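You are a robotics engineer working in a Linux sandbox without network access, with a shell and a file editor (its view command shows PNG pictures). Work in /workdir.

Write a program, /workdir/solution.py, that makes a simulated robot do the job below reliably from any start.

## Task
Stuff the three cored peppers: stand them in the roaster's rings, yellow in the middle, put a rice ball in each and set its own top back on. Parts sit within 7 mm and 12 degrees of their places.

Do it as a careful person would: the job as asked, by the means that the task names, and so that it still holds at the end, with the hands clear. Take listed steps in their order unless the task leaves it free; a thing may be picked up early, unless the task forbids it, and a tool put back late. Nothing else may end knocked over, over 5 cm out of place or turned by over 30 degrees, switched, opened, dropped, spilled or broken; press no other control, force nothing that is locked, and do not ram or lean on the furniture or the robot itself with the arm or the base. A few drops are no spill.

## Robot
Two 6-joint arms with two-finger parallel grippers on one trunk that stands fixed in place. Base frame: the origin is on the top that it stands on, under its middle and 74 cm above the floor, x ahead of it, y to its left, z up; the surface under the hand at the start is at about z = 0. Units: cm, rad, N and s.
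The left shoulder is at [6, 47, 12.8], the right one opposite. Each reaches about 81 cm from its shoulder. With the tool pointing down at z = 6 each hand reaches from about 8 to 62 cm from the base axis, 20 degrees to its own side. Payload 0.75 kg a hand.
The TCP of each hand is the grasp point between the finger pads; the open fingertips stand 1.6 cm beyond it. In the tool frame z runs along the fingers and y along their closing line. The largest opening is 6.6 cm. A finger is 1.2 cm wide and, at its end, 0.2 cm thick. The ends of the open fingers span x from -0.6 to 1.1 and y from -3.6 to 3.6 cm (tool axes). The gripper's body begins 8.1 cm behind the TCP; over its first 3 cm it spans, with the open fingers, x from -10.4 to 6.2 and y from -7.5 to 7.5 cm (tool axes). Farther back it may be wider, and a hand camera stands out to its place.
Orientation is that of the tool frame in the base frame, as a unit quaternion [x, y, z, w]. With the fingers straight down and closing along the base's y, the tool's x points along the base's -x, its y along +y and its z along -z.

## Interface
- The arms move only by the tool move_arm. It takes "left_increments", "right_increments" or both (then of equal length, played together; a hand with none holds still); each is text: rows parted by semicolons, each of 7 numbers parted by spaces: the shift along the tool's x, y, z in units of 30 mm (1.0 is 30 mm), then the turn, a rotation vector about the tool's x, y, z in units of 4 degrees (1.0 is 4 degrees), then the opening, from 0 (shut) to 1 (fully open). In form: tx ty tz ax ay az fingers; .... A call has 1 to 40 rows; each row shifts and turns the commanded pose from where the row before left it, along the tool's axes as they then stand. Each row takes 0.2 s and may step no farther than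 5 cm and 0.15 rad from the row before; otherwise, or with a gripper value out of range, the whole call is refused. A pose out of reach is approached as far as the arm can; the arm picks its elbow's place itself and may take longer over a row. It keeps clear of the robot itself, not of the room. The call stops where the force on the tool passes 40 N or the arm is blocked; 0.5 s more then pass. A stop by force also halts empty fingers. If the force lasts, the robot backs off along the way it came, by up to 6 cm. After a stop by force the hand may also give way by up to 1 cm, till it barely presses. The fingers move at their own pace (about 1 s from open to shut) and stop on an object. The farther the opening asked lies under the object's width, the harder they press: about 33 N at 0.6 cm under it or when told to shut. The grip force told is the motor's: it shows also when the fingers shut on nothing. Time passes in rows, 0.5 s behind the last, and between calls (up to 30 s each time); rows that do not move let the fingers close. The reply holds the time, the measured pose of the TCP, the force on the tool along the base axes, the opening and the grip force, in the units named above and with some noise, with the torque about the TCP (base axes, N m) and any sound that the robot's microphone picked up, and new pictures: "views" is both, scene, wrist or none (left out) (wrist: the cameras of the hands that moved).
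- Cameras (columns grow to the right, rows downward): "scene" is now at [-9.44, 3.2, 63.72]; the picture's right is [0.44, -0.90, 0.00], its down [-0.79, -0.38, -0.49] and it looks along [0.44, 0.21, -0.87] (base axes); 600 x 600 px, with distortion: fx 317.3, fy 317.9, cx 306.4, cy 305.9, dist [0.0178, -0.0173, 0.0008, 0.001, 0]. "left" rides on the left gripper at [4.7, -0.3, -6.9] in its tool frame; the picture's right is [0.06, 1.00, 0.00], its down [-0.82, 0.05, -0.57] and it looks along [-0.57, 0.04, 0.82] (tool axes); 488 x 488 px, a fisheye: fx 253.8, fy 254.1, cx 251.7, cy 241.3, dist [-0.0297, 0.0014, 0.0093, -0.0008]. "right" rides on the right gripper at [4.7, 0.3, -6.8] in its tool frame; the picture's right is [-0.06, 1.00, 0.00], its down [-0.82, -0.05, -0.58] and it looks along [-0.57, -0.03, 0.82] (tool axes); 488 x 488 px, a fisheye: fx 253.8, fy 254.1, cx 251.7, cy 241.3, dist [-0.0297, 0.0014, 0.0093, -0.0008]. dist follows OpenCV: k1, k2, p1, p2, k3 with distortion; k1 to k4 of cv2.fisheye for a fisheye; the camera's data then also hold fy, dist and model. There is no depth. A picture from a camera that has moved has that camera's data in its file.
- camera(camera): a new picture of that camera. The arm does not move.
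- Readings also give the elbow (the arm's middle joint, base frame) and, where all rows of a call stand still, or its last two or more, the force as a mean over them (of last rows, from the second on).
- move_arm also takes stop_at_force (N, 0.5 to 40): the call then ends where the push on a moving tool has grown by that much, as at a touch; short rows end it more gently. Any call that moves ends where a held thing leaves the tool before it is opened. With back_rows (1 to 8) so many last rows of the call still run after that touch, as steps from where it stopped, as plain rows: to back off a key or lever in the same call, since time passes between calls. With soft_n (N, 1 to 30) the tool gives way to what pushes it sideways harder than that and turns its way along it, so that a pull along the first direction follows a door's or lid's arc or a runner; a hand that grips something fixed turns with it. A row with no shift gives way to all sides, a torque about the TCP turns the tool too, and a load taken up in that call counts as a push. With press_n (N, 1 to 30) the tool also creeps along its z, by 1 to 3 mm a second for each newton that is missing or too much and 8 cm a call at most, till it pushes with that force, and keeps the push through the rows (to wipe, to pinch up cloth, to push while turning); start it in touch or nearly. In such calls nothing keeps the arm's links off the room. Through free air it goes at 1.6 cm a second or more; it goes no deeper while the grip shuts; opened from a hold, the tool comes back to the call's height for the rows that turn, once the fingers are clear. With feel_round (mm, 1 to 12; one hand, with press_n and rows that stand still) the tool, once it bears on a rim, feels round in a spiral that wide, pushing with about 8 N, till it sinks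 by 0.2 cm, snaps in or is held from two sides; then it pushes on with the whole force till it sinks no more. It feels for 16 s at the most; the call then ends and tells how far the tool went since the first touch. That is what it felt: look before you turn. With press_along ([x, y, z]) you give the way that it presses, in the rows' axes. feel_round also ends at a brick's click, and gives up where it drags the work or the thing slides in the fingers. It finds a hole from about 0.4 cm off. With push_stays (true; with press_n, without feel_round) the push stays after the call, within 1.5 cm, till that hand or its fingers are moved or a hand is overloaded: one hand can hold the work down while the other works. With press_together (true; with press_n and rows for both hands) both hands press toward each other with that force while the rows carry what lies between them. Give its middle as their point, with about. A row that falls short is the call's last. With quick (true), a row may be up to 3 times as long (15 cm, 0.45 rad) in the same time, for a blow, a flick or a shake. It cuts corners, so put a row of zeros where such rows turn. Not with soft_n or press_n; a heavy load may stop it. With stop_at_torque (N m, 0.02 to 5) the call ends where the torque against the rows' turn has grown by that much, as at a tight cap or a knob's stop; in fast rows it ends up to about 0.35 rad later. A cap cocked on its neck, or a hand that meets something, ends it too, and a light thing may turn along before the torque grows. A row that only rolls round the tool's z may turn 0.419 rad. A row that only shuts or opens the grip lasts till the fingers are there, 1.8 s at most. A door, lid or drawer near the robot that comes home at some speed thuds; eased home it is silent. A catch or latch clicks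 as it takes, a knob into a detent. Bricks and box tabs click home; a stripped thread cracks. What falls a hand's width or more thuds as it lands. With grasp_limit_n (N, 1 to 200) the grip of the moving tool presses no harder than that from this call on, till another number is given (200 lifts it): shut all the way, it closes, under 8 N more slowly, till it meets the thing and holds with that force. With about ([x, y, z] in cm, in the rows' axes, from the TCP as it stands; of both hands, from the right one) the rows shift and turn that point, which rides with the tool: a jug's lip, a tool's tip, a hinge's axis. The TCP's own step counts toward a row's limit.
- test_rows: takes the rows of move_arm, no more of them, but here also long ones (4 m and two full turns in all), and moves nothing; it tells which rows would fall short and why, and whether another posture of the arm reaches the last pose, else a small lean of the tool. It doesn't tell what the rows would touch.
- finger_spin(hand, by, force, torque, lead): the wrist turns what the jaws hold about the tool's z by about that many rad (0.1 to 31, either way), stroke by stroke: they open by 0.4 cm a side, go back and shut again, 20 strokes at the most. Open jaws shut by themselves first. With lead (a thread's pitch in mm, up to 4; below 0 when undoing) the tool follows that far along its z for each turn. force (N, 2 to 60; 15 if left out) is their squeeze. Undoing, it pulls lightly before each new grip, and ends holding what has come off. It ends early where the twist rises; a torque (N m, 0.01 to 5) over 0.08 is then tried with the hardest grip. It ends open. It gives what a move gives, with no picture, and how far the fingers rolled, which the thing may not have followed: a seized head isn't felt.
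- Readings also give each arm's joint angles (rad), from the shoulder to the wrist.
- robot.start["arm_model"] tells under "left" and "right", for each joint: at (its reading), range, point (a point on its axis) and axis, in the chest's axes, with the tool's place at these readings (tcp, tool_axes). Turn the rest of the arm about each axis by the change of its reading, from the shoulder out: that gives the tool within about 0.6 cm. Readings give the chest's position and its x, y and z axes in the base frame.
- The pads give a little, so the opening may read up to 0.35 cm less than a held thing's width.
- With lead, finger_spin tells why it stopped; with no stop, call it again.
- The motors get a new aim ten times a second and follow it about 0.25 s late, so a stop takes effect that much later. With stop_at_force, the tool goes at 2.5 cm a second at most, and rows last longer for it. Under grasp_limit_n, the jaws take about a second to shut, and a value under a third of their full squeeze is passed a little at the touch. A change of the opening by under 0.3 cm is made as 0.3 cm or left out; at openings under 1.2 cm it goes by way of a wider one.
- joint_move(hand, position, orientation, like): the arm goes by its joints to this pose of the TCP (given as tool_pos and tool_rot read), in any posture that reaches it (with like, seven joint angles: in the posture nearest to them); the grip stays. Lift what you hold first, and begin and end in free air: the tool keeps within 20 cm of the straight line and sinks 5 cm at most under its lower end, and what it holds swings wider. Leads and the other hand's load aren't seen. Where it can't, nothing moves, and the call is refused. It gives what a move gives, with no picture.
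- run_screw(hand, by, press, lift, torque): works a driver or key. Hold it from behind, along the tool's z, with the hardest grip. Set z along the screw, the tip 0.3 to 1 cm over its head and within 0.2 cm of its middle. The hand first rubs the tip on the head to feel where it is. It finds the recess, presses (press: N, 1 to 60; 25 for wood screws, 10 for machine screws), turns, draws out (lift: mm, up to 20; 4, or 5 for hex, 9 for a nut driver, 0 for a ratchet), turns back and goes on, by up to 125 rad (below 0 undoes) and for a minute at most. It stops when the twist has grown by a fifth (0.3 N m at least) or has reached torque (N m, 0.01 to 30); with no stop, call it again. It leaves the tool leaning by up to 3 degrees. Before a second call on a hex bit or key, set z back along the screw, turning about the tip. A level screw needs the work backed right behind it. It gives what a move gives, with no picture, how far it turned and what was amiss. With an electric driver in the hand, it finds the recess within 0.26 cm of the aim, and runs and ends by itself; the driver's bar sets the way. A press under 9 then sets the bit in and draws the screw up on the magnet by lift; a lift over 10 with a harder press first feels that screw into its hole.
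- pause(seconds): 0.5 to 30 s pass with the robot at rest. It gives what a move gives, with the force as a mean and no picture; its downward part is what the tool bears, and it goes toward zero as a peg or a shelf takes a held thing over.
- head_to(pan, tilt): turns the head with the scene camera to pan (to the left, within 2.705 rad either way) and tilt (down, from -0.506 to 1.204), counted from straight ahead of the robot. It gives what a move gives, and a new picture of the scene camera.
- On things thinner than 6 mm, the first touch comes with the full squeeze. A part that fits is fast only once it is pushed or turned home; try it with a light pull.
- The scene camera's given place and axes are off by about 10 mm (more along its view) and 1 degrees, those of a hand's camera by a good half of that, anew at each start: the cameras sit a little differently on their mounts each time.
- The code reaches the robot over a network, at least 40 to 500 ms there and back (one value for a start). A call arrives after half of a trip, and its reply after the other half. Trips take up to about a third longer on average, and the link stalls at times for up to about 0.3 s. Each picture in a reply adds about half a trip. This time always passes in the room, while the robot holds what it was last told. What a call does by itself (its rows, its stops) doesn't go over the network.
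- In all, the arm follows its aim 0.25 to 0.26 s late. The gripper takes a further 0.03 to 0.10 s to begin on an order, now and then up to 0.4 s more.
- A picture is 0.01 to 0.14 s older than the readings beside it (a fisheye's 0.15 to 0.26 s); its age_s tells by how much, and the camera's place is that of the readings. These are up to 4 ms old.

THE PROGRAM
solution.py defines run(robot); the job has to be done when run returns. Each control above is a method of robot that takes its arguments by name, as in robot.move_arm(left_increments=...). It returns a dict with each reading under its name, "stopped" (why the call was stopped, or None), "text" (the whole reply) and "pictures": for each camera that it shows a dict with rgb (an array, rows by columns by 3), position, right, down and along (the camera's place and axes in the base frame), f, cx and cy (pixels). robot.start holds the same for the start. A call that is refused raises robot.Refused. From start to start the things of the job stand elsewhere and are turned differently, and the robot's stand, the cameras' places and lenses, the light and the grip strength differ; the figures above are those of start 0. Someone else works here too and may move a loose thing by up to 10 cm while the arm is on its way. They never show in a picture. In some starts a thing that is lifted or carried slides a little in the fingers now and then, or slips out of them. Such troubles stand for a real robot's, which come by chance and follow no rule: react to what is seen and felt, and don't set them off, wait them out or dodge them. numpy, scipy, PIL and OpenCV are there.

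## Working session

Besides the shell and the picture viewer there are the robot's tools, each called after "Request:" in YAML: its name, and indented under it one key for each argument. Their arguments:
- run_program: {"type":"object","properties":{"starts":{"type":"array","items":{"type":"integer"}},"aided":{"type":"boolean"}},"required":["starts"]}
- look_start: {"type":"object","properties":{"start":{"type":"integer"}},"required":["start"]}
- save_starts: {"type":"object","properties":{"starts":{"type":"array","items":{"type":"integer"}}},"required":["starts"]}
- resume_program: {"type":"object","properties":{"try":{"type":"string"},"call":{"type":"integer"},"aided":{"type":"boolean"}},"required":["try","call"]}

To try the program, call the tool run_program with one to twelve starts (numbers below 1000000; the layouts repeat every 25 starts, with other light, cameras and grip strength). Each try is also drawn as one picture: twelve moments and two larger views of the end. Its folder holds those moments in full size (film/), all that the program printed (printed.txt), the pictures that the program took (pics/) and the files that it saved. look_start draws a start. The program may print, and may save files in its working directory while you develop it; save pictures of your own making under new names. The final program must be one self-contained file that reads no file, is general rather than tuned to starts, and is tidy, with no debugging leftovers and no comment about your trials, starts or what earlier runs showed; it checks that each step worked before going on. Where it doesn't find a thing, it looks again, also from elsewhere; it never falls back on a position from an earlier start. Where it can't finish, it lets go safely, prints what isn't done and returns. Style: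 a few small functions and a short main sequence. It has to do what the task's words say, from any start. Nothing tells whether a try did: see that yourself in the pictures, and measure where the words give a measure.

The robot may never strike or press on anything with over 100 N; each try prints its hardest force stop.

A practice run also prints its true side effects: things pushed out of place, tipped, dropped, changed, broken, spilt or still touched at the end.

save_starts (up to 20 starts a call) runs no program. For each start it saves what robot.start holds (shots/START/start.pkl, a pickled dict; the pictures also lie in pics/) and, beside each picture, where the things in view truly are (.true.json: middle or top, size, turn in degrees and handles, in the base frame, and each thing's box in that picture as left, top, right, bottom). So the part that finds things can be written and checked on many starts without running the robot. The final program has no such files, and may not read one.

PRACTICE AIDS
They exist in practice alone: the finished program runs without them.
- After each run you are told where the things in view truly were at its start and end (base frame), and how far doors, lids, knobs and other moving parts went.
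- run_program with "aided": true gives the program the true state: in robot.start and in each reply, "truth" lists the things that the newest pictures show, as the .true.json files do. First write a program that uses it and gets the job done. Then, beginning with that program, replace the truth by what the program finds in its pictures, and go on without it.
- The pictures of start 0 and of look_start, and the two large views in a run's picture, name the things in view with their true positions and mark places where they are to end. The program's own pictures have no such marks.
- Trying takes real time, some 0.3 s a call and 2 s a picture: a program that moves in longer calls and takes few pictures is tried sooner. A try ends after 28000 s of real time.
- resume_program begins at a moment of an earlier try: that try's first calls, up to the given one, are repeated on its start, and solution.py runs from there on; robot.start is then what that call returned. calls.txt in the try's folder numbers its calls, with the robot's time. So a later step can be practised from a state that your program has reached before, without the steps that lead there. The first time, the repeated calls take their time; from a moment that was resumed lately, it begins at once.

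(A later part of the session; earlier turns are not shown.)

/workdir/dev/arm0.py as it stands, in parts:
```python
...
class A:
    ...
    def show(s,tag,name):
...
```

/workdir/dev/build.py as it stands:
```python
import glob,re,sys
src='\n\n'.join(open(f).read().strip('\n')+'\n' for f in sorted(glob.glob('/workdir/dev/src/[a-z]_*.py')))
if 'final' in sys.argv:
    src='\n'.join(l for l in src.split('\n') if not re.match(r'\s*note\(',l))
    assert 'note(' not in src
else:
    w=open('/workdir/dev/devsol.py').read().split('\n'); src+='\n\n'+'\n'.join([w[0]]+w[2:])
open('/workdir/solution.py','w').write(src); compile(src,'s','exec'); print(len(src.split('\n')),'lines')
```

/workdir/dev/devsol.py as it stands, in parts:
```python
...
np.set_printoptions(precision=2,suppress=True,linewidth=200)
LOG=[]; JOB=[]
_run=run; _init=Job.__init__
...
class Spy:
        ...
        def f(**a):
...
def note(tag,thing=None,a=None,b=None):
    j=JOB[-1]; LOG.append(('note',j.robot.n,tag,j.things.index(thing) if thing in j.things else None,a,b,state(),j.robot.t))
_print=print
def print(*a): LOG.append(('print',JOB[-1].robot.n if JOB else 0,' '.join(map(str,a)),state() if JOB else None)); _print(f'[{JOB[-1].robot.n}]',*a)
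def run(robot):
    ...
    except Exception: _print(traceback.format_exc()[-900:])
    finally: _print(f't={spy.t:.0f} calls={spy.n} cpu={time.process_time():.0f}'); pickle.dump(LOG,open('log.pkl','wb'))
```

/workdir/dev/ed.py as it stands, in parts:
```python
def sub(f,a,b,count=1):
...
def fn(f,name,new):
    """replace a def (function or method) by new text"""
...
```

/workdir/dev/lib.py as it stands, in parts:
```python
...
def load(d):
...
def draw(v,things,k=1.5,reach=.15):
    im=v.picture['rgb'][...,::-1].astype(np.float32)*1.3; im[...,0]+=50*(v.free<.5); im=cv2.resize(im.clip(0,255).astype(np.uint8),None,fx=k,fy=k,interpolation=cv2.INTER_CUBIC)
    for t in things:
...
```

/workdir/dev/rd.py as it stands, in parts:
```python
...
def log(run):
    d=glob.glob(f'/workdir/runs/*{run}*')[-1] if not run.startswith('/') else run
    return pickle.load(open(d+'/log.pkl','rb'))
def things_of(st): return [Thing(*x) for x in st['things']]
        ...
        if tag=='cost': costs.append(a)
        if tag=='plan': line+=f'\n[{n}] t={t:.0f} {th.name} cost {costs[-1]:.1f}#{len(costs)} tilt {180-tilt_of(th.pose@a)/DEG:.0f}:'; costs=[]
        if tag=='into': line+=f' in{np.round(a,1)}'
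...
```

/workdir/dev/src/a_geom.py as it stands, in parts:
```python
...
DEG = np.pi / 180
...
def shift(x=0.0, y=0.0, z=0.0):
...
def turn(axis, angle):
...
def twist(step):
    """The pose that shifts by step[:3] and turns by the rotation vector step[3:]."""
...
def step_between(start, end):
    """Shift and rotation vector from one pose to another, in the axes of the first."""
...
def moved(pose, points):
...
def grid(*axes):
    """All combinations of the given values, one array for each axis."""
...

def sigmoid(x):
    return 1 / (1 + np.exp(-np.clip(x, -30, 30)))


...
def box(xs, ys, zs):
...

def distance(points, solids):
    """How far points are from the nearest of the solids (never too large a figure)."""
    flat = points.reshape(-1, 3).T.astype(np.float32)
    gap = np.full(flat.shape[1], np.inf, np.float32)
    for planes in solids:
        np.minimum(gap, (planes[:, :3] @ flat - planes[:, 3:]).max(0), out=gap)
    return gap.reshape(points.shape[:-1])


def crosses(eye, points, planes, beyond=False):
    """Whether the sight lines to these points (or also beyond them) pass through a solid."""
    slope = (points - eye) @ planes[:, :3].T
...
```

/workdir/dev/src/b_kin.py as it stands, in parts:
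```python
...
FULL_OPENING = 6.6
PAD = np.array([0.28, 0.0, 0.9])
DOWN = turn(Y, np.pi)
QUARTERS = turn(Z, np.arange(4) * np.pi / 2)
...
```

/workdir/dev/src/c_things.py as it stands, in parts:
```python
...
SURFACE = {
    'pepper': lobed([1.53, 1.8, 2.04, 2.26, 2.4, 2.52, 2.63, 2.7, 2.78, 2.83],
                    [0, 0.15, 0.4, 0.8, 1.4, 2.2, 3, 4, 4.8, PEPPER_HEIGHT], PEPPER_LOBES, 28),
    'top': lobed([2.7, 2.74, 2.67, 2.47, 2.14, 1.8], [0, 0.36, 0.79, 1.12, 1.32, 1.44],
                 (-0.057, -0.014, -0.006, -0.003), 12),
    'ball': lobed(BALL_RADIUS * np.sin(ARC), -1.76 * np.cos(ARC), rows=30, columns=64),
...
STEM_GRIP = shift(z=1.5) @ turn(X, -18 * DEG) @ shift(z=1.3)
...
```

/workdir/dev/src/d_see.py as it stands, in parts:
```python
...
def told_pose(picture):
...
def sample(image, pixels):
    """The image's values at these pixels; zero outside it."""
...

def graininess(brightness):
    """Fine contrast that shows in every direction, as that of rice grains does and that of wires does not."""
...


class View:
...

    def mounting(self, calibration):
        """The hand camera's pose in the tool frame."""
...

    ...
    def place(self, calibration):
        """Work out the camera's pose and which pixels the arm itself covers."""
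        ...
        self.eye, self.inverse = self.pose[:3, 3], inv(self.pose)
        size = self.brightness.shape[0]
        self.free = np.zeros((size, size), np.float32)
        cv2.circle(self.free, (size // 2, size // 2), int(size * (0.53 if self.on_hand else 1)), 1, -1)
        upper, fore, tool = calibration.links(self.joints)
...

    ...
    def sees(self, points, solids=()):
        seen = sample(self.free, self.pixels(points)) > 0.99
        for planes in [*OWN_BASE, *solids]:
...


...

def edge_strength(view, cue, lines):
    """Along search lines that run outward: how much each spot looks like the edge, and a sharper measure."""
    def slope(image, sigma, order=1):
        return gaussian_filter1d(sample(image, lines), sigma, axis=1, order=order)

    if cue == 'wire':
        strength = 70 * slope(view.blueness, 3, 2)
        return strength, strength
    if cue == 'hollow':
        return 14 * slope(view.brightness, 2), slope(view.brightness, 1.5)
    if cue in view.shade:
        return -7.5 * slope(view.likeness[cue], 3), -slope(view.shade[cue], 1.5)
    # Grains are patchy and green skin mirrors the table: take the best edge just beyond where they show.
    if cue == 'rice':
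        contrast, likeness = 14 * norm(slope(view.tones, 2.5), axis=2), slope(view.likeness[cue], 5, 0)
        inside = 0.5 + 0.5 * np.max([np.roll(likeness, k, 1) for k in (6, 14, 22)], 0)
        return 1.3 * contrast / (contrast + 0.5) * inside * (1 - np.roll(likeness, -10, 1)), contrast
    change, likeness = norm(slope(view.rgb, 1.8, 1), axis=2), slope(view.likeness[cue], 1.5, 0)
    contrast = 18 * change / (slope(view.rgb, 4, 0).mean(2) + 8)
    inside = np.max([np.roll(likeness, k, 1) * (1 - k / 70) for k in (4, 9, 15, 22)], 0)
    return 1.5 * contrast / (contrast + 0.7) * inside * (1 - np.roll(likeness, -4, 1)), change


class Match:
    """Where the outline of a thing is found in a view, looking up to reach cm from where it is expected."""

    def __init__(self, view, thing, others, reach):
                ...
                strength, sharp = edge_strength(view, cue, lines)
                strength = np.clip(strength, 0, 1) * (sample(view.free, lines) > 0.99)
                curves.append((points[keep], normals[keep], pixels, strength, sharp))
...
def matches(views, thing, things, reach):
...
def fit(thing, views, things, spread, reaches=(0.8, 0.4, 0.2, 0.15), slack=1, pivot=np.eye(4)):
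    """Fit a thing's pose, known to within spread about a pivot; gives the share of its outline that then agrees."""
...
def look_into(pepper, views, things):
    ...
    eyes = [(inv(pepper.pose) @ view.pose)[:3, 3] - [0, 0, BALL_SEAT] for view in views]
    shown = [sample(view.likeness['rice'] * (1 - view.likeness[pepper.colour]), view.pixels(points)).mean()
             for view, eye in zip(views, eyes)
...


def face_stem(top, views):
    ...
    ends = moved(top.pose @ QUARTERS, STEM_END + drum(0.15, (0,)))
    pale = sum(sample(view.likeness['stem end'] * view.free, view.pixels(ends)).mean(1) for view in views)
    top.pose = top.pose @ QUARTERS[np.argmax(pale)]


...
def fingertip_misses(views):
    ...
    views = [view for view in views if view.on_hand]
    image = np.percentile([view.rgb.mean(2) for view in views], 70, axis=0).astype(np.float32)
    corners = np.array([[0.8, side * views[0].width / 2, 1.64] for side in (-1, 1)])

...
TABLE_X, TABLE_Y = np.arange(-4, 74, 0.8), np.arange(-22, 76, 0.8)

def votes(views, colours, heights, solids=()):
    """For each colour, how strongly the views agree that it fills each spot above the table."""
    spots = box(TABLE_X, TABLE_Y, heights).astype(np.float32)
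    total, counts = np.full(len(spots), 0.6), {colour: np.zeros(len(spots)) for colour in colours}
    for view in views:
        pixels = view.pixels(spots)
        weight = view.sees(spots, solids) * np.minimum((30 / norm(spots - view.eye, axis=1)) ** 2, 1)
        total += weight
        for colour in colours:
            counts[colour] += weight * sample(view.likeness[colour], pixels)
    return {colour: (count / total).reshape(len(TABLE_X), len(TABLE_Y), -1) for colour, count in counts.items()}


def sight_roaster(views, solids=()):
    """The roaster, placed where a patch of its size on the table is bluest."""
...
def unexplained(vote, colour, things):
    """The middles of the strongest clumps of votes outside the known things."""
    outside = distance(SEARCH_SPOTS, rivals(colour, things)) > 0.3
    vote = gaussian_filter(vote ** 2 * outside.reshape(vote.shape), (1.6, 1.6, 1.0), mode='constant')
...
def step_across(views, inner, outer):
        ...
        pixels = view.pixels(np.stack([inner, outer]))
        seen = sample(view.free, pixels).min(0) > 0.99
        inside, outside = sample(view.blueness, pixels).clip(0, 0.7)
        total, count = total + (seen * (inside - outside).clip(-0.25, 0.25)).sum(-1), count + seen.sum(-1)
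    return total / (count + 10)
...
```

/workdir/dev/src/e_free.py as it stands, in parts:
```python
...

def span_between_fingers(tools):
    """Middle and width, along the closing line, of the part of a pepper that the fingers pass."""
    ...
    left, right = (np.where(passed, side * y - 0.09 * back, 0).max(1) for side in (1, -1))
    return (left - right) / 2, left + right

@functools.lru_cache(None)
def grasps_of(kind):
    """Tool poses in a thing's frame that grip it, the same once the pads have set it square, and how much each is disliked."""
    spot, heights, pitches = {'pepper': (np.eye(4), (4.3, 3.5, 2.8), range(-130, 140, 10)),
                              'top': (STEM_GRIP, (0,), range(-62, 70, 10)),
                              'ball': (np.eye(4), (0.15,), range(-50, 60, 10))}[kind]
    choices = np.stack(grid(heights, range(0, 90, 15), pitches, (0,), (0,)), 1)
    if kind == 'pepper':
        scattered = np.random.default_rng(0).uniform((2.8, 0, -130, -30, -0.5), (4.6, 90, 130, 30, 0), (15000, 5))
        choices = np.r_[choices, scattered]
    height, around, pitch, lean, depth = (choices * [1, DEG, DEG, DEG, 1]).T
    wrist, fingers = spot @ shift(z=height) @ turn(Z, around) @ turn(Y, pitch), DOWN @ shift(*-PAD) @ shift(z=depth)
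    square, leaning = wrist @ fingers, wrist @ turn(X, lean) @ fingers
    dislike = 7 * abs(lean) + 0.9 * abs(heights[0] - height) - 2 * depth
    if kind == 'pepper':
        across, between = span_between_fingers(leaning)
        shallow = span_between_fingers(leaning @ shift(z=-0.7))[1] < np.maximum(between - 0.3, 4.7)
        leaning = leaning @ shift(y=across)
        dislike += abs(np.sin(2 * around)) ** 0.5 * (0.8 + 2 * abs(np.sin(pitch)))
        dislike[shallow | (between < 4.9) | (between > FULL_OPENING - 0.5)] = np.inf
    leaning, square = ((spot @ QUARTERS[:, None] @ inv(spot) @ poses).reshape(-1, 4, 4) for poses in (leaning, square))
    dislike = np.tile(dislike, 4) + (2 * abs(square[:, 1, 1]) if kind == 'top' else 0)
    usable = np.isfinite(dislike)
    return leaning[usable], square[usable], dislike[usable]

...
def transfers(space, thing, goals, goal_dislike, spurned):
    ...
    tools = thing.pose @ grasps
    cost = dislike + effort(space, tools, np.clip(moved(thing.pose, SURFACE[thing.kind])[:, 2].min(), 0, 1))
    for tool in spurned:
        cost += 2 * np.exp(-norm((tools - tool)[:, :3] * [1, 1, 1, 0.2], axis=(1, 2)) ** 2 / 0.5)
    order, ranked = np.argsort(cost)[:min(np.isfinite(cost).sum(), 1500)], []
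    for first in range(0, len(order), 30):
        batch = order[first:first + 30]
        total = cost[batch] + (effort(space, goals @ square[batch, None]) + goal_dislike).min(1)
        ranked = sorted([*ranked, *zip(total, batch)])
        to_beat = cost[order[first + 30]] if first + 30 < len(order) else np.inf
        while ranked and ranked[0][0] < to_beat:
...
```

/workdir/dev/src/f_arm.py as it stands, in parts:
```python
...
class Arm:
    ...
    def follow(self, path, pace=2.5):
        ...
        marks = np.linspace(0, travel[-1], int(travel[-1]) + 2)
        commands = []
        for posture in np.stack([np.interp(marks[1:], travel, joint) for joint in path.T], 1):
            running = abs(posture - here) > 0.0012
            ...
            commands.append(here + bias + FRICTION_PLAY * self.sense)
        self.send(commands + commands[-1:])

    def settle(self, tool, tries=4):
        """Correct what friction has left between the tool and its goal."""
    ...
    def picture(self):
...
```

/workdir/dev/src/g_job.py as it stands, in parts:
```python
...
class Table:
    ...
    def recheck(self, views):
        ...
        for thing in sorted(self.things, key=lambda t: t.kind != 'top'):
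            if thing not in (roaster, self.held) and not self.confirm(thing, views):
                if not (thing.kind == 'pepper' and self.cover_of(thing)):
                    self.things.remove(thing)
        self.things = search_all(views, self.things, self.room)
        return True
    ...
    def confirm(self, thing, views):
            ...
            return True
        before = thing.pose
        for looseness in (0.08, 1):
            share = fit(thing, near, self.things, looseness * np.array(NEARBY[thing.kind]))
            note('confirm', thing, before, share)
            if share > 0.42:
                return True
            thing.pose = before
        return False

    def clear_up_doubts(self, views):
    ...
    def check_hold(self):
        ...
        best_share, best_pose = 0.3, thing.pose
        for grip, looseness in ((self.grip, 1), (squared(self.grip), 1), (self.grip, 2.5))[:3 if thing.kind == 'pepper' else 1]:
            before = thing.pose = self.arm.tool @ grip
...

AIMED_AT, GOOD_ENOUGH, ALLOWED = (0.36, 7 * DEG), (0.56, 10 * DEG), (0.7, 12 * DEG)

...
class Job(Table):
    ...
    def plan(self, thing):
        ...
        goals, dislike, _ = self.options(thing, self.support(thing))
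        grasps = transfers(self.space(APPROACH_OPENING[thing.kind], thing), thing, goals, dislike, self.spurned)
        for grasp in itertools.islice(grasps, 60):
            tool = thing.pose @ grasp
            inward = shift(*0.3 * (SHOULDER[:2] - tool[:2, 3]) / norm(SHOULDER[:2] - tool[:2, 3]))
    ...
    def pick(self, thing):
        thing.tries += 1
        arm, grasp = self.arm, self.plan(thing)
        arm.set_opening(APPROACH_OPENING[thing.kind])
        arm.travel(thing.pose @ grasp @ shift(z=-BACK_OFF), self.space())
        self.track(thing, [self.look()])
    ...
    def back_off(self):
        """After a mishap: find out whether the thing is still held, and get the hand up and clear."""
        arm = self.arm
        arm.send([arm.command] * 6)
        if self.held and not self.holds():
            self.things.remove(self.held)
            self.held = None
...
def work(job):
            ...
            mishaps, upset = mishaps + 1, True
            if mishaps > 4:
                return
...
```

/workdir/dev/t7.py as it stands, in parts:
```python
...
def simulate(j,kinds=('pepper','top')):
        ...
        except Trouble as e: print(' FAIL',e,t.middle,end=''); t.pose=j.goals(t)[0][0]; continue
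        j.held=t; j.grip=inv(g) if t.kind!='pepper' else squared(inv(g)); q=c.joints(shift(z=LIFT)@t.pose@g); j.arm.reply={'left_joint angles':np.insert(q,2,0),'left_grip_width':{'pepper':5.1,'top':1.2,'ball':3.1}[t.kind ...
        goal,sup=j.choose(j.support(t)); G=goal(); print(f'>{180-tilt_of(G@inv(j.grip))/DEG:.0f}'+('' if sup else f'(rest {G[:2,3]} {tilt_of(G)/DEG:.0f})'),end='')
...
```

View /workdir/dev/t.png

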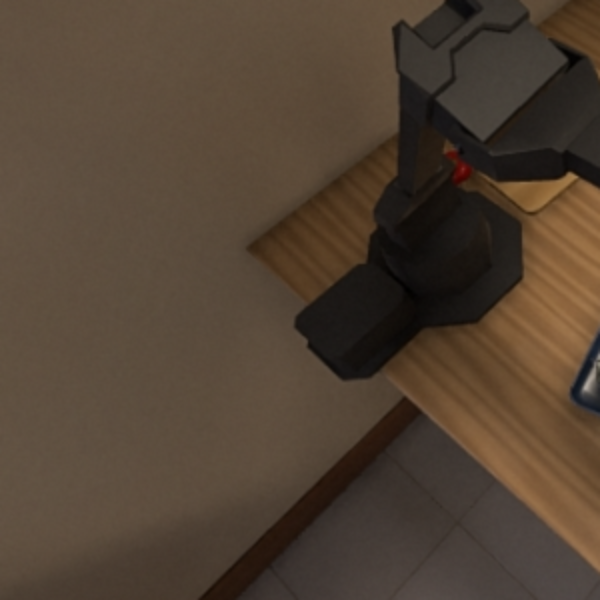

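```bash
cd /workdir/dev; cp -r src src_v1; cat > e2.py <<'E'
from ed import *
# ---- memory
sub('a_geom','''def sigmoid(x):''','''def in_parts(function, array, size):
    """Apply a function to a long array part by part, to spare memory."""
    return np.concatenate([function(array[k:k + size]) for k in range(0, len(array) or 1, size)])


def sigmoid(x):''')
fn('a_geom','distance','''
def distance(points, solids):
    """How far points are from the nearest of the solids (never too large a figure)."""
    def nearest(part):
        part, gap = part.T.astype(np.float32), np.full(len(part), np.inf, np.float32)
        for planes in solids:
            np.minimum(gap, (planes[:, :3] @ part - planes[:, 3:]).max(0), out=gap)
        return gap

    return in_parts(nearest, points.reshape(-1, 3), 8000).reshape(points.shape[:-1])
''')
s=open('src/d_see.py').read(); a=s.index('def graininess'); b=s.index('    def mounting')
s=s[:a]+'''def tones(rgb):
    """Brightness, and redness and blueness against green, each as a logarithm."""
    r, g, b = np.moveaxis(rgb, -1, 0)
    return np.log((r + g + b) / 3 + 12), np.log((r + 2) / (g + 2)), np.log((b + 2) / (g + 2))


LIKENESS = {
    'red': lambda u, v: sigmoid((u - 0.5 + 0.1 * v) / 0.07),
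    'yellow': lambda u, v: sigmoid((-v - 0.55) / 0.07) * sigmoid((u + 0.17) / 0.04) * sigmoid((0.6 - u) / 0.05),
    'green': lambda u, v: sigmoid((-u - 0.28 - 0.25 * np.maximum(v, -0.2)) / 0.04) * sigmoid((0.15 - v) / 0.06),
    'blue': lambda u, v: sigmoid((v - u - 0.75) / 0.08) * sigmoid((v - 0.3) / 0.05),
    'table': lambda u, v: sigmoid((0.13 - np.hypot(u, v)) / 0.02),
    'stem end': lambda u, v: np.exp(-0.5 * ((u + 0.135) / 0.06) ** 2 - 0.5 * ((v + 0.19) / 0.14) ** 2)}
SHADE = {'red': (1, -1, 0), 'yellow': (0, 1, -1), 'blue': (-1, 0, 1)}


def rice_patches(rgb, size):
    """Where fine contrast shows in every direction, as that of rice grains does and that of wires does not."""
    brightness, u, v = tones(rgb)
    lines = [np.ascontiguousarray(k, np.uint8) for k in (np.ones((1, 9)), np.ones((9, 1)), np.eye(7), np.eye(7)[::-1])]
    contrast = np.min([cv2.morphologyEx(brightness, cv2.MORPH_CLOSE, k) - cv2.morphologyEx(brightness, cv2.MORPH_OPEN, k)
                       for k in lines], 0)
    grains = sigmoid((contrast - 0.07) / 0.015) * sigmoid((0.2 - v + u) / 0.05) * sigmoid((u + 0.2) / 0.04)
    disc = cv2.getStructuringElement(cv2.MORPH_ELLIPSE, (size, size))
    grains = cv2.morphologyEx(cv2.medianBlur((255 * grains).astype(np.uint8), 3), cv2.MORPH_CLOSE, disc)
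    return cv2.morphologyEx(grains, cv2.MORPH_OPEN, disc[1:-1, 1:-1])


class View:
    """A picture, with its colours set against the table's, and where it was taken from."""

    def __init__(self, picture, table, joints, width, calibration):
        self.picture, self.joints, self.width = picture, joints, width
        self.on_hand = picture['model'] == 'fisheye'
        self.told = told_pose(picture)
        self.nudge = np.zeros(6)
        rgb = cv2.GaussianBlur(picture['rgb'].astype(np.float32), (0, 0), 0.7) / table
        self.image = np.minimum(32 * rgb, 65535).astype(np.uint16)
        self.rice = rice_patches(rgb, 11 if self.on_hand else 7)
        self.place(calibration)

    def rgb(self, pixels):
        return sample(self.image, pixels) / np.float32(32)

    def likeness(self, cue, pixels):
        """How much these pixels look like a colour or like rice, from 0 to 1."""
        return sample(self.rice, pixels) / 255 if cue == 'rice' else LIKENESS[cue](*tones(self.rgb(pixels))[1:])

    def shows(self, pixels):
        """Which pixels are in the picture and not covered by the arm."""
        return sample(self.free, pixels) > 252

'''+s[b:]
open('src/d_see.py','w').write(s)
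D='d_see'
sub(D,"size = self.brightness.shape[0]\n        self.free = np.zeros((size, size), np.float32)","size = len(self.image)\n        self.free = np.zeros((size, size), np.uint8)")
sub(D,"int(size * (0.53 if self.on_hand else 1)), 1, -1)","int(size * (0.53 if self.on_hand else 1)), 255, -1)")
sub(D,"seen = sample(self.free, self.pixels(points)) > 0.99","seen = self.shows(self.pixels(points))")
fn(D,'edge_strength','''
def edge_strength(view, cue, lines):
    """Along search lines that run outward: how much each spot looks like the edge, and a sharper measure."""
    def slope(values, sigma, order=1):
        return gaussian_filter1d(values, sigma, axis=1, order=order)

    rgb = view.rgb(lines)
    brightness, u, v = tones(rgb)
    if cue == 'wire':
        strength = 70 * slope(v - u, 3, 2)
        return strength, strength
    if cue == 'hollow':
        return 14 * slope(brightness, 2), slope(brightness, 1.5)
    if cue in SHADE:
        return -7.5 * slope(LIKENESS[cue](u, v), 3), -slope(rgb @ SHADE[cue], 1.5)
    # Grains are patchy and green skin mirrors the table: take the best edge just beyond where they show.
    if cue == 'rice':
        contrast = 14 * norm(slope(np.stack([0.35 * brightness, 2 * u, 2 * v], -1), 2.5), axis=2)
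        likeness = slope(view.likeness(cue, lines), 5, 0)
        inside = 0.5 + 0.5 * np.max([np.roll(likeness, k, 1) for k in (6, 14, 22)], 0)
        return 1.3 * contrast / (contrast + 0.5) * inside * (1 - np.roll(likeness, -10, 1)), contrast
    change, likeness = norm(slope(rgb, 1.8), axis=2), slope(LIKENESS[cue](u, v), 1.5, 0)
    contrast = 18 * change / (slope(rgb, 4, 0).mean(2) + 8)
    inside = np.max([np.roll(likeness, k, 1) * (1 - k / 70) for k in (4, 9, 15, 22)], 0)
    return 1.5 * contrast / (contrast + 0.7) * inside * (1 - np.roll(likeness, -4, 1)), change
''')
sub(D,"(sample(view.free, lines) > 0.99)","view.shows(lines)")
sub(D,"shown = [sample(view.likeness['rice'] * (1 - view.likeness[pepper.colour]), view.pixels(points)).mean()","shown = [np.mean(view.likeness('rice', view.pixels(points)) * (1 - view.likeness(pepper.colour, view.pixels(points))))")
sub(D,"sum(sample(view.likeness['stem end'] * view.free, view.pixels(ends)).mean(1) for view in views)","sum(np.mean(view.likeness('stem end', view.pixels(ends)) * view.shows(view.pixels(ends)), 1) for view in views)")
sub(D,"np.percentile([view.rgb.mean(2) for view in views], 70, axis=0)","np.percentile([view.image.mean(2, np.float32) for view in views], 70, axis=0)")
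fn(D,'votes','''
def votes(views, colours, heights, solids=()):
    """For each colour, how strongly the views agree that it fills each spot above the table."""
    def count(spots):
        total, counts = 0.6, 0
        for view in views:
            pixels = view.pixels(spots)
            weight = view.sees(spots, solids) * np.minimum((30 / norm(spots - view.eye, axis=1)) ** 2, 1)
            total, counts = total + weight, counts + weight * [view.likeness(colour, pixels) for colour in colours]
        return (counts / total).T

    shares = in_parts(count, box(TABLE_X, TABLE_Y, heights), 16000)
    return dict(zip(colours, shares.T.reshape(len(colours), len(TABLE_X), len(TABLE_Y), -1)))
''')
sub(D,"""        seen = sample(view.free, pixels).min(0) > 0.99
        inside, outside = sample(view.blueness, pixels).clip(0, 0.7)
""","""        seen, (_, u, v) = view.shows(pixels).all(0), tones(view.rgb(pixels))
        inside, outside = (v - u).clip(0, 0.7)
""")
# ---- grasps
F='e_free'
sub(F,"return (left - right) / 2, left + right","return np.c_[(left - right) / 2, left + right]")
sub(F,"def span_between_fingers(tools):",'''GRIP_AXIS = {'pepper': np.eye(4), 'top': STEM_GRIP, 'ball': np.eye(4)}


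def span_between_fingers(tools):''')
sub(F,"1.9]])}\n\n\nGRIP_AXIS","1.9]])}\nGRIP_AXIS")
fn(F,'grasps_of','''
def grasps_of(kind):
    """Tool poses in a thing's frame that grip it, the same once the pads have set it square, and how much each is disliked."""
    heights, pitch, lean, depth, count = {'pepper': ((4.3, 3.5, 2.8), 130, 30, -0.5, 15000), 'top': ((0,), 60, 20, 0, 800),
                                          'ball': ((0.15,), 50, 25, 0, 300)}[kind]
    regular = np.stack(grid(heights, range(0, 90, 15), range(-pitch, pitch + 1, 10), (0,), (0,)), 1)
    scattered = np.random.default_rng(0).uniform((heights[-1], 0, -pitch, -lean, depth),
                                                 (1.07 * heights[0], 90, pitch, lean, 0), (count, 5))
    height, around, pitch, lean, depth = (np.r_[regular, scattered] * [1, DEG, DEG, DEG, 1]).T
    wrist, fingers = shift(z=height) @ turn(Z, around) @ turn(Y, pitch), DOWN @ shift(*-PAD) @ shift(z=depth)
    leaning = wrist @ turn(X, lean) @ fingers
    square = leaning if kind == 'ball' else wrist @ fingers
    dislike = 7 * abs(lean) + 0.9 * abs(heights[0] - height) - 2 * depth + 0.5 * (lean != 0)
    if kind == 'pepper':
        across, between = in_parts(span_between_fingers, leaning, 1000).T
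        shallower = in_parts(span_between_fingers, leaning @ shift(z=-0.7), 1000)[:, 1]
        leaning = leaning @ shift(y=across)
        dislike += abs(np.sin(2 * around)) ** 0.5 * (0.8 + 2 * abs(np.sin(pitch)))
        dislike[(shallower < np.maximum(between - 0.3, 4.7)) | (between < 4.9) | (between > FULL_OPENING - 0.5)] = np.inf
    usable = np.isfinite(dislike)
    leaning, square = ((GRIP_AXIS[kind] @ QUARTERS[:, None] @ poses[usable]).reshape(-1, 4, 4) for poses in (leaning, square))
    return leaning, square, np.tile(dislike[usable], 4) + (2 * abs(square[:, 1, 1]) if kind == 'top' else 0)
''')
sub(F,"""    cost = dislike + effort(space, tools, np.clip(moved(thing.pose, SURFACE[thing.kind])[:, 2].min(), 0, 1))
""","""    floor = np.clip(moved(thing.pose, SURFACE[thing.kind])[:, 2].min(), 0, 1)
    cost = dislike + in_parts(lambda part: effort(space, part, floor), tools, 3000)
""")
sub(F,"""    for first in range(0, len(order), 30):
        batch = order[first:first + 30]""","""    for first in range(0, len(order), 10):
        batch = order[first:first + 10]""")
sub(F,"cost[order[first + 30]] if first + 30 < len(order)","cost[order[first + 10]] if first + 10 < len(order)")
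G='g_job'
fn(G,'squared','''
def squared(grip, kind):
    """A held thing's pose in the tool frame, once the pads have turned its sides square to them."""
    axis = (grip @ GRIP_AXIS[kind])[:3, 2]
    pose = shift(*PAD) @ twist(np.r_[0, 0, 0, np.cross(axis, axis * [1, 0, 1])]) @ shift(*-PAD) @ grip
    return shift(y=-(pose @ GRIP_AXIS[kind])[1, 3]) @ pose
''')
sub(G,"for grip, looseness in ((self.grip, 1), (squared(self.grip), 1), (self.grip, 2.5))[:3 if thing.kind == 'pepper' else 1]:",
      "guesses = [(self.grip, 1), (squared(self.grip, thing.kind), 1), (self.grip, 2.5)]\n        for grip, looseness in guesses[:1 if thing.kind == 'ball' else 3]:")
sub(G,"""        arm, grasp = self.arm, self.plan(thing)
        arm.set_opening(APPROACH_OPENING[thing.kind])
""","""        arm = self.arm
        arm.set_opening(APPROACH_OPENING[thing.kind])
        grasp = self.plan(thing)
""")
sub(G,"""            if thing not in (roaster, self.held) and not self.confirm(thing, views):
                if not (thing.kind == 'pepper' and self.cover_of(thing)):
                    self.things.remove(thing)
""","""            hidden = thing.kind == 'pepper' and self.cover_of(thing)
            if thing not in (roaster, self.held) and not hidden and not self.confirm(thing, views):
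                self.things.remove(thing)
""")
sub(G,"""            if share > 0.42:
                return True
            thing.pose = before
        return False
""","""            if share < 0.42 or thing.accepted and norm(step_between(before, thing.pose) * [1, 1, 1, 3, 3, 1]) < 0.45:
                thing.pose = before
            if share >= 0.42:
                return True
        return False
""")
sub(G,"""        before = thing.pose
        share = fit(thing, views, self.things, NEARBY[thing.kind], (1.0, 0.5, 0.25, 0.15))
""","""        if sum(m.expected for m in matches(views, thing, self.things, 0.2)) < 12:
            return
        before = thing.pose
        share = fit(thing, views, self.things, NEARBY[thing.kind], (1.0, 0.5, 0.25, 0.15))
""")
sub(G,"(0.36, 7 * DEG), (0.56, 10 * DEG)","(0.43, 8.5 * DEG), (0.58, 10.5 * DEG)")
sub('f_arm',"        self.send(commands + commands[-1:])\n","        self.send(commands + commands[-1:])\n        note('follow', None, np.array([path[0], path[-1], here, self.joints, commands[-1], self.sense, sense_before]), len(commands))\n")
sub('f_arm',"        commands = []\n","        commands, sense_before = [], self.sense\n")
sub('src/../../lib'[:0]+'g_job',"mishaps > 4","mishaps > 6")
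E
python e2.py; sed -i 's/squared(inv(g))/squared(inv(g),t.kind)/' t7.py; sed -i "s/50\*(v.free<.5)/50*(v.free<128)/" lib.py; cat t2.py
```

```text
import lib
from lib import *
into=[]; lib.note=lambda tag,t,a=None,b=None: into.extend(a)
out={}
for d in SURVEYS:
    t0=time.time(); V,T=load(d); r=sight_roaster(V); r0=r.pose
    c=calibrate(Calibration(),V,[r],(4,4,3,2,1,.5)); room=find_room(V); t1=time.time()
    S=search_all(V,[r],room,4); n1=len(S); c=calibrate(c,V,S,(2,1.2,.6,.3)); into.clear(); S=search_all(V,[r],room); t2=time.time(); c=calibrate(c,V,S,(.4,.2,.15)); out[d]=(c.values,[(t.kind,t.colour,t.pose) for t in S],[v.nudge for v in V])
    TT=[(truething(t),t) for t in T if truething(t)]; P=[]
    for s in S:
        k=[x for x in TT if x[0].name==s.name]; P.append((s,*min(k,key=lambda x:norm(x[0].middle-s.middle))))
    U=[p for p in P if not p[2]['tilt']]; G=gauge(np.array([p[0].pose[:3,3] for p in U]),np.array([p[1].pose[:3,3] for p in U]))
    print(d[-7:],n1,len(S),f'{t2-t0:.0f}s r0 {norm((r0-r.pose)[:3,3]):.1f} into {max(into,default=-1):.2f} ag {agreement(V,S):.2f} {agreement(V[:-1],[r]):.2f}',
      'err',max(norm((G@s.pose-t.pose)[:2,3]) for s,t,tr in U).round(2),'stems',[round((yaw_of(G@s.pose)/DEG-tr['yaw']+180)%360-180) for s,t,tr in P if s.kind=='top'])
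pickle.dump(out,open('cal.pkl','wb'))
```

```bash
cd /workdir/dev; (/usr/bin/time -f "%M KB %e s" python t2.py) 2>&1 | cut -c1-150; /usr/bin/time -f "%M KB %e s" python t7.py 16 19 1; python -c "
from lib import *
import resource; print(resource.getrusage(0).ru_maxrss)"
```

```text
bash: line 107: /usr/bin/time: No such file or directory
91076bash: /usr/bin/time: No such file or directory
```

```bash
cd /workdir/dev; echo "import atexit,resource; atexit.register(lambda: sys.stderr.write(f'[{resource.getrusage(0).ru_maxrss//1000} MB]\n') if resource.getrusage(0).ru_maxrss>3e5 or 'MEM' in __import__('os').environ else 0)" >> lib.py; export MEM=1; python t2.py 2>&1 | cut -c1-150 & python t7.py 16 19 1 > t7.out 2>&1; wait; cat t7.out
```

```text
_start1 7 10 18s r0 1.3 into 0.04 ag 0.82 0.70 err 0.12 stems [0, 0, 0]
_start3 7 10 14s r0 0.8 into 0.01 ag 0.86 0.75 err 0.12 stems [0, 0, -1]
_start5 7 10 14s r0 1.3 into 0.06 ag 0.87 0.78 err 0.11 stems [0, 0, 0]
_start6 7 10 19s r0 1.7 into 0.00 ag 0.81 0.70 err 0.2 stems [0, -1, 0]
start12 7 10 11s r0 0.2 into 0.07 ag 0.87 0.81 err 0.09 stems [0, 2, 0]
start14 7 10 18s r0 0.7 into 0.06 ag 0.82 0.67 err 0.11 stems [0, -1, 0]
start16 7 10 15s r0 1.7 into 0.01 ag 0.86 0.72 err 0.35 stems [-1, 0, 0]
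start17 7 10 16s r0 1.4 into 0.01 ag 0.83 0.78 err 0.15 stems [0, -1, 0]
start19 7 10 16s r0 3.5 into 0.05 ag 0.79 0.67 err 0.13 stems [0, 0, 0]
start20 7 10 8s r0 1.0 into 0.05 ag 0.89 0.86 err 0.16 stems [-1, -1, 0]
start24 7 10 9s r0 0.8 into 0.02 ag 0.88 0.83 err 0.11 stems [1, 0, 0]
[216 MB]
16 yp:1.0/0>0 rp:1.1/0>0 gp:6.1/14L-13>5 rb:2.7/0>0 rb:2.7/0>0 rb:2.8/0>0 yt:0.5/13>12 rt:3.9/20>33 gt:0.2/3>2 25s
19 gp:12.3/20>1(rest [37.77  7.72] 81) gp:6.2/41>40 yp:2.4/10>10 rp:1.1/1>0 rb:3.2/10>10 rb:2.8/0>0 rb:4.6/30>30 yt:0.2/6>2 rt:1.4/10>23 gt:0.2/2>2 96s
1 yp:8.4/42L-2>47 rp:3.2/20>20 gp:2.9/30>30 rb:3.5/10>10 rb:3.9/20>20 rb:3.6/10>10 yt:0.2/2>2 rt:0.2/2>2 gt:1.4/15>23 42s
[254 MB]
```

```bash
cd /workdir/dev; cat > e3.py <<'E'
from ed import *
sub('g_job',"""        grasps = transfers(self.space(APPROACH_OPENING[thing.kind], thing), thing, goals, dislike, self.spurned)
        for grasp in itertools.islice(grasps, 60):
""","""        space = self.space(APPROACH_OPENING[thing.kind], thing)
        offers = (transfers(space, thing, goals[dislike < most], dislike[dislike < most], self.spurned) for most in (8, 99))
        for grasp in itertools.islice(itertools.chain.from_iterable(offers), 60):
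""")
s=open('devsol.py').read()
s=s.replace("LOG=[]; JOB=[]","class _L:\n    f=open('log.pkl','wb')\n    def append(s,x): pickle.dump(x,s.f); s.f.flush()\nLOG=_L(); JOB=[]")
s=s.replace("; pickle.dump(LOG,open('log.pkl','wb'))","").replace("cpu={time.process_time():.0f}","cpu={time.process_time():.0f} mem={__import__(\"resource\").getrusage(0).ru_maxrss//1000}")
s=s.replace("    j=JOB[-1]; LOG.append(('note'","    if tag=='follow': return LOG.append(('follow',JOB[-1].robot.n,a,b))\n    j=JOB[-1]; LOG.append(('note'")
open('devsol.py','w').write(s)
s=open('rd.py').read()
s=s.replace("    return pickle.load(open(d+'/log.pkl','rb'))","""    f=open(d+'/log.pkl','rb'); out=[]
    try:
        while 1: out.append(pickle.load(f))
    except (EOFError,pickle.UnpicklingError): return out[0] if len(out)==1 else out""").replace("{costs[-1]:.1f}","{(costs or [0])[-1]:.1f}").replace("f'/workdir/runs/*{run}*'","f'/workdir/runs/*{run}'")
open('rd.py','w').write(s)
E
python e3.py; python t7.py 19 6; python build.py; rm -rf ../runs/00[3-7]* ../runs/01[0-3]_*/pics
```

```text
19 gp:12.2/20>1(rest [37.77  7.72] 81) gp:6.2/41>40 yp:2.4/10>10 rp:1.1/1>0 rb:3.2/10>10 rb:2.8/0>0 rb:4.6/30>30 yt:0.2/6>2 rt:1.4/10>23 gt:0.2/2>2 8s
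6 rp:8.0/12>70 yp:1.1/1>0 gp:1.1/1>0 rb:3.1/10>10 rb:3.2/10>10 rb:3.1/10>10 yt:0.3/2>2 rt:0.2/2>2 gt:1.8/20>28 7s
1641 lines
```

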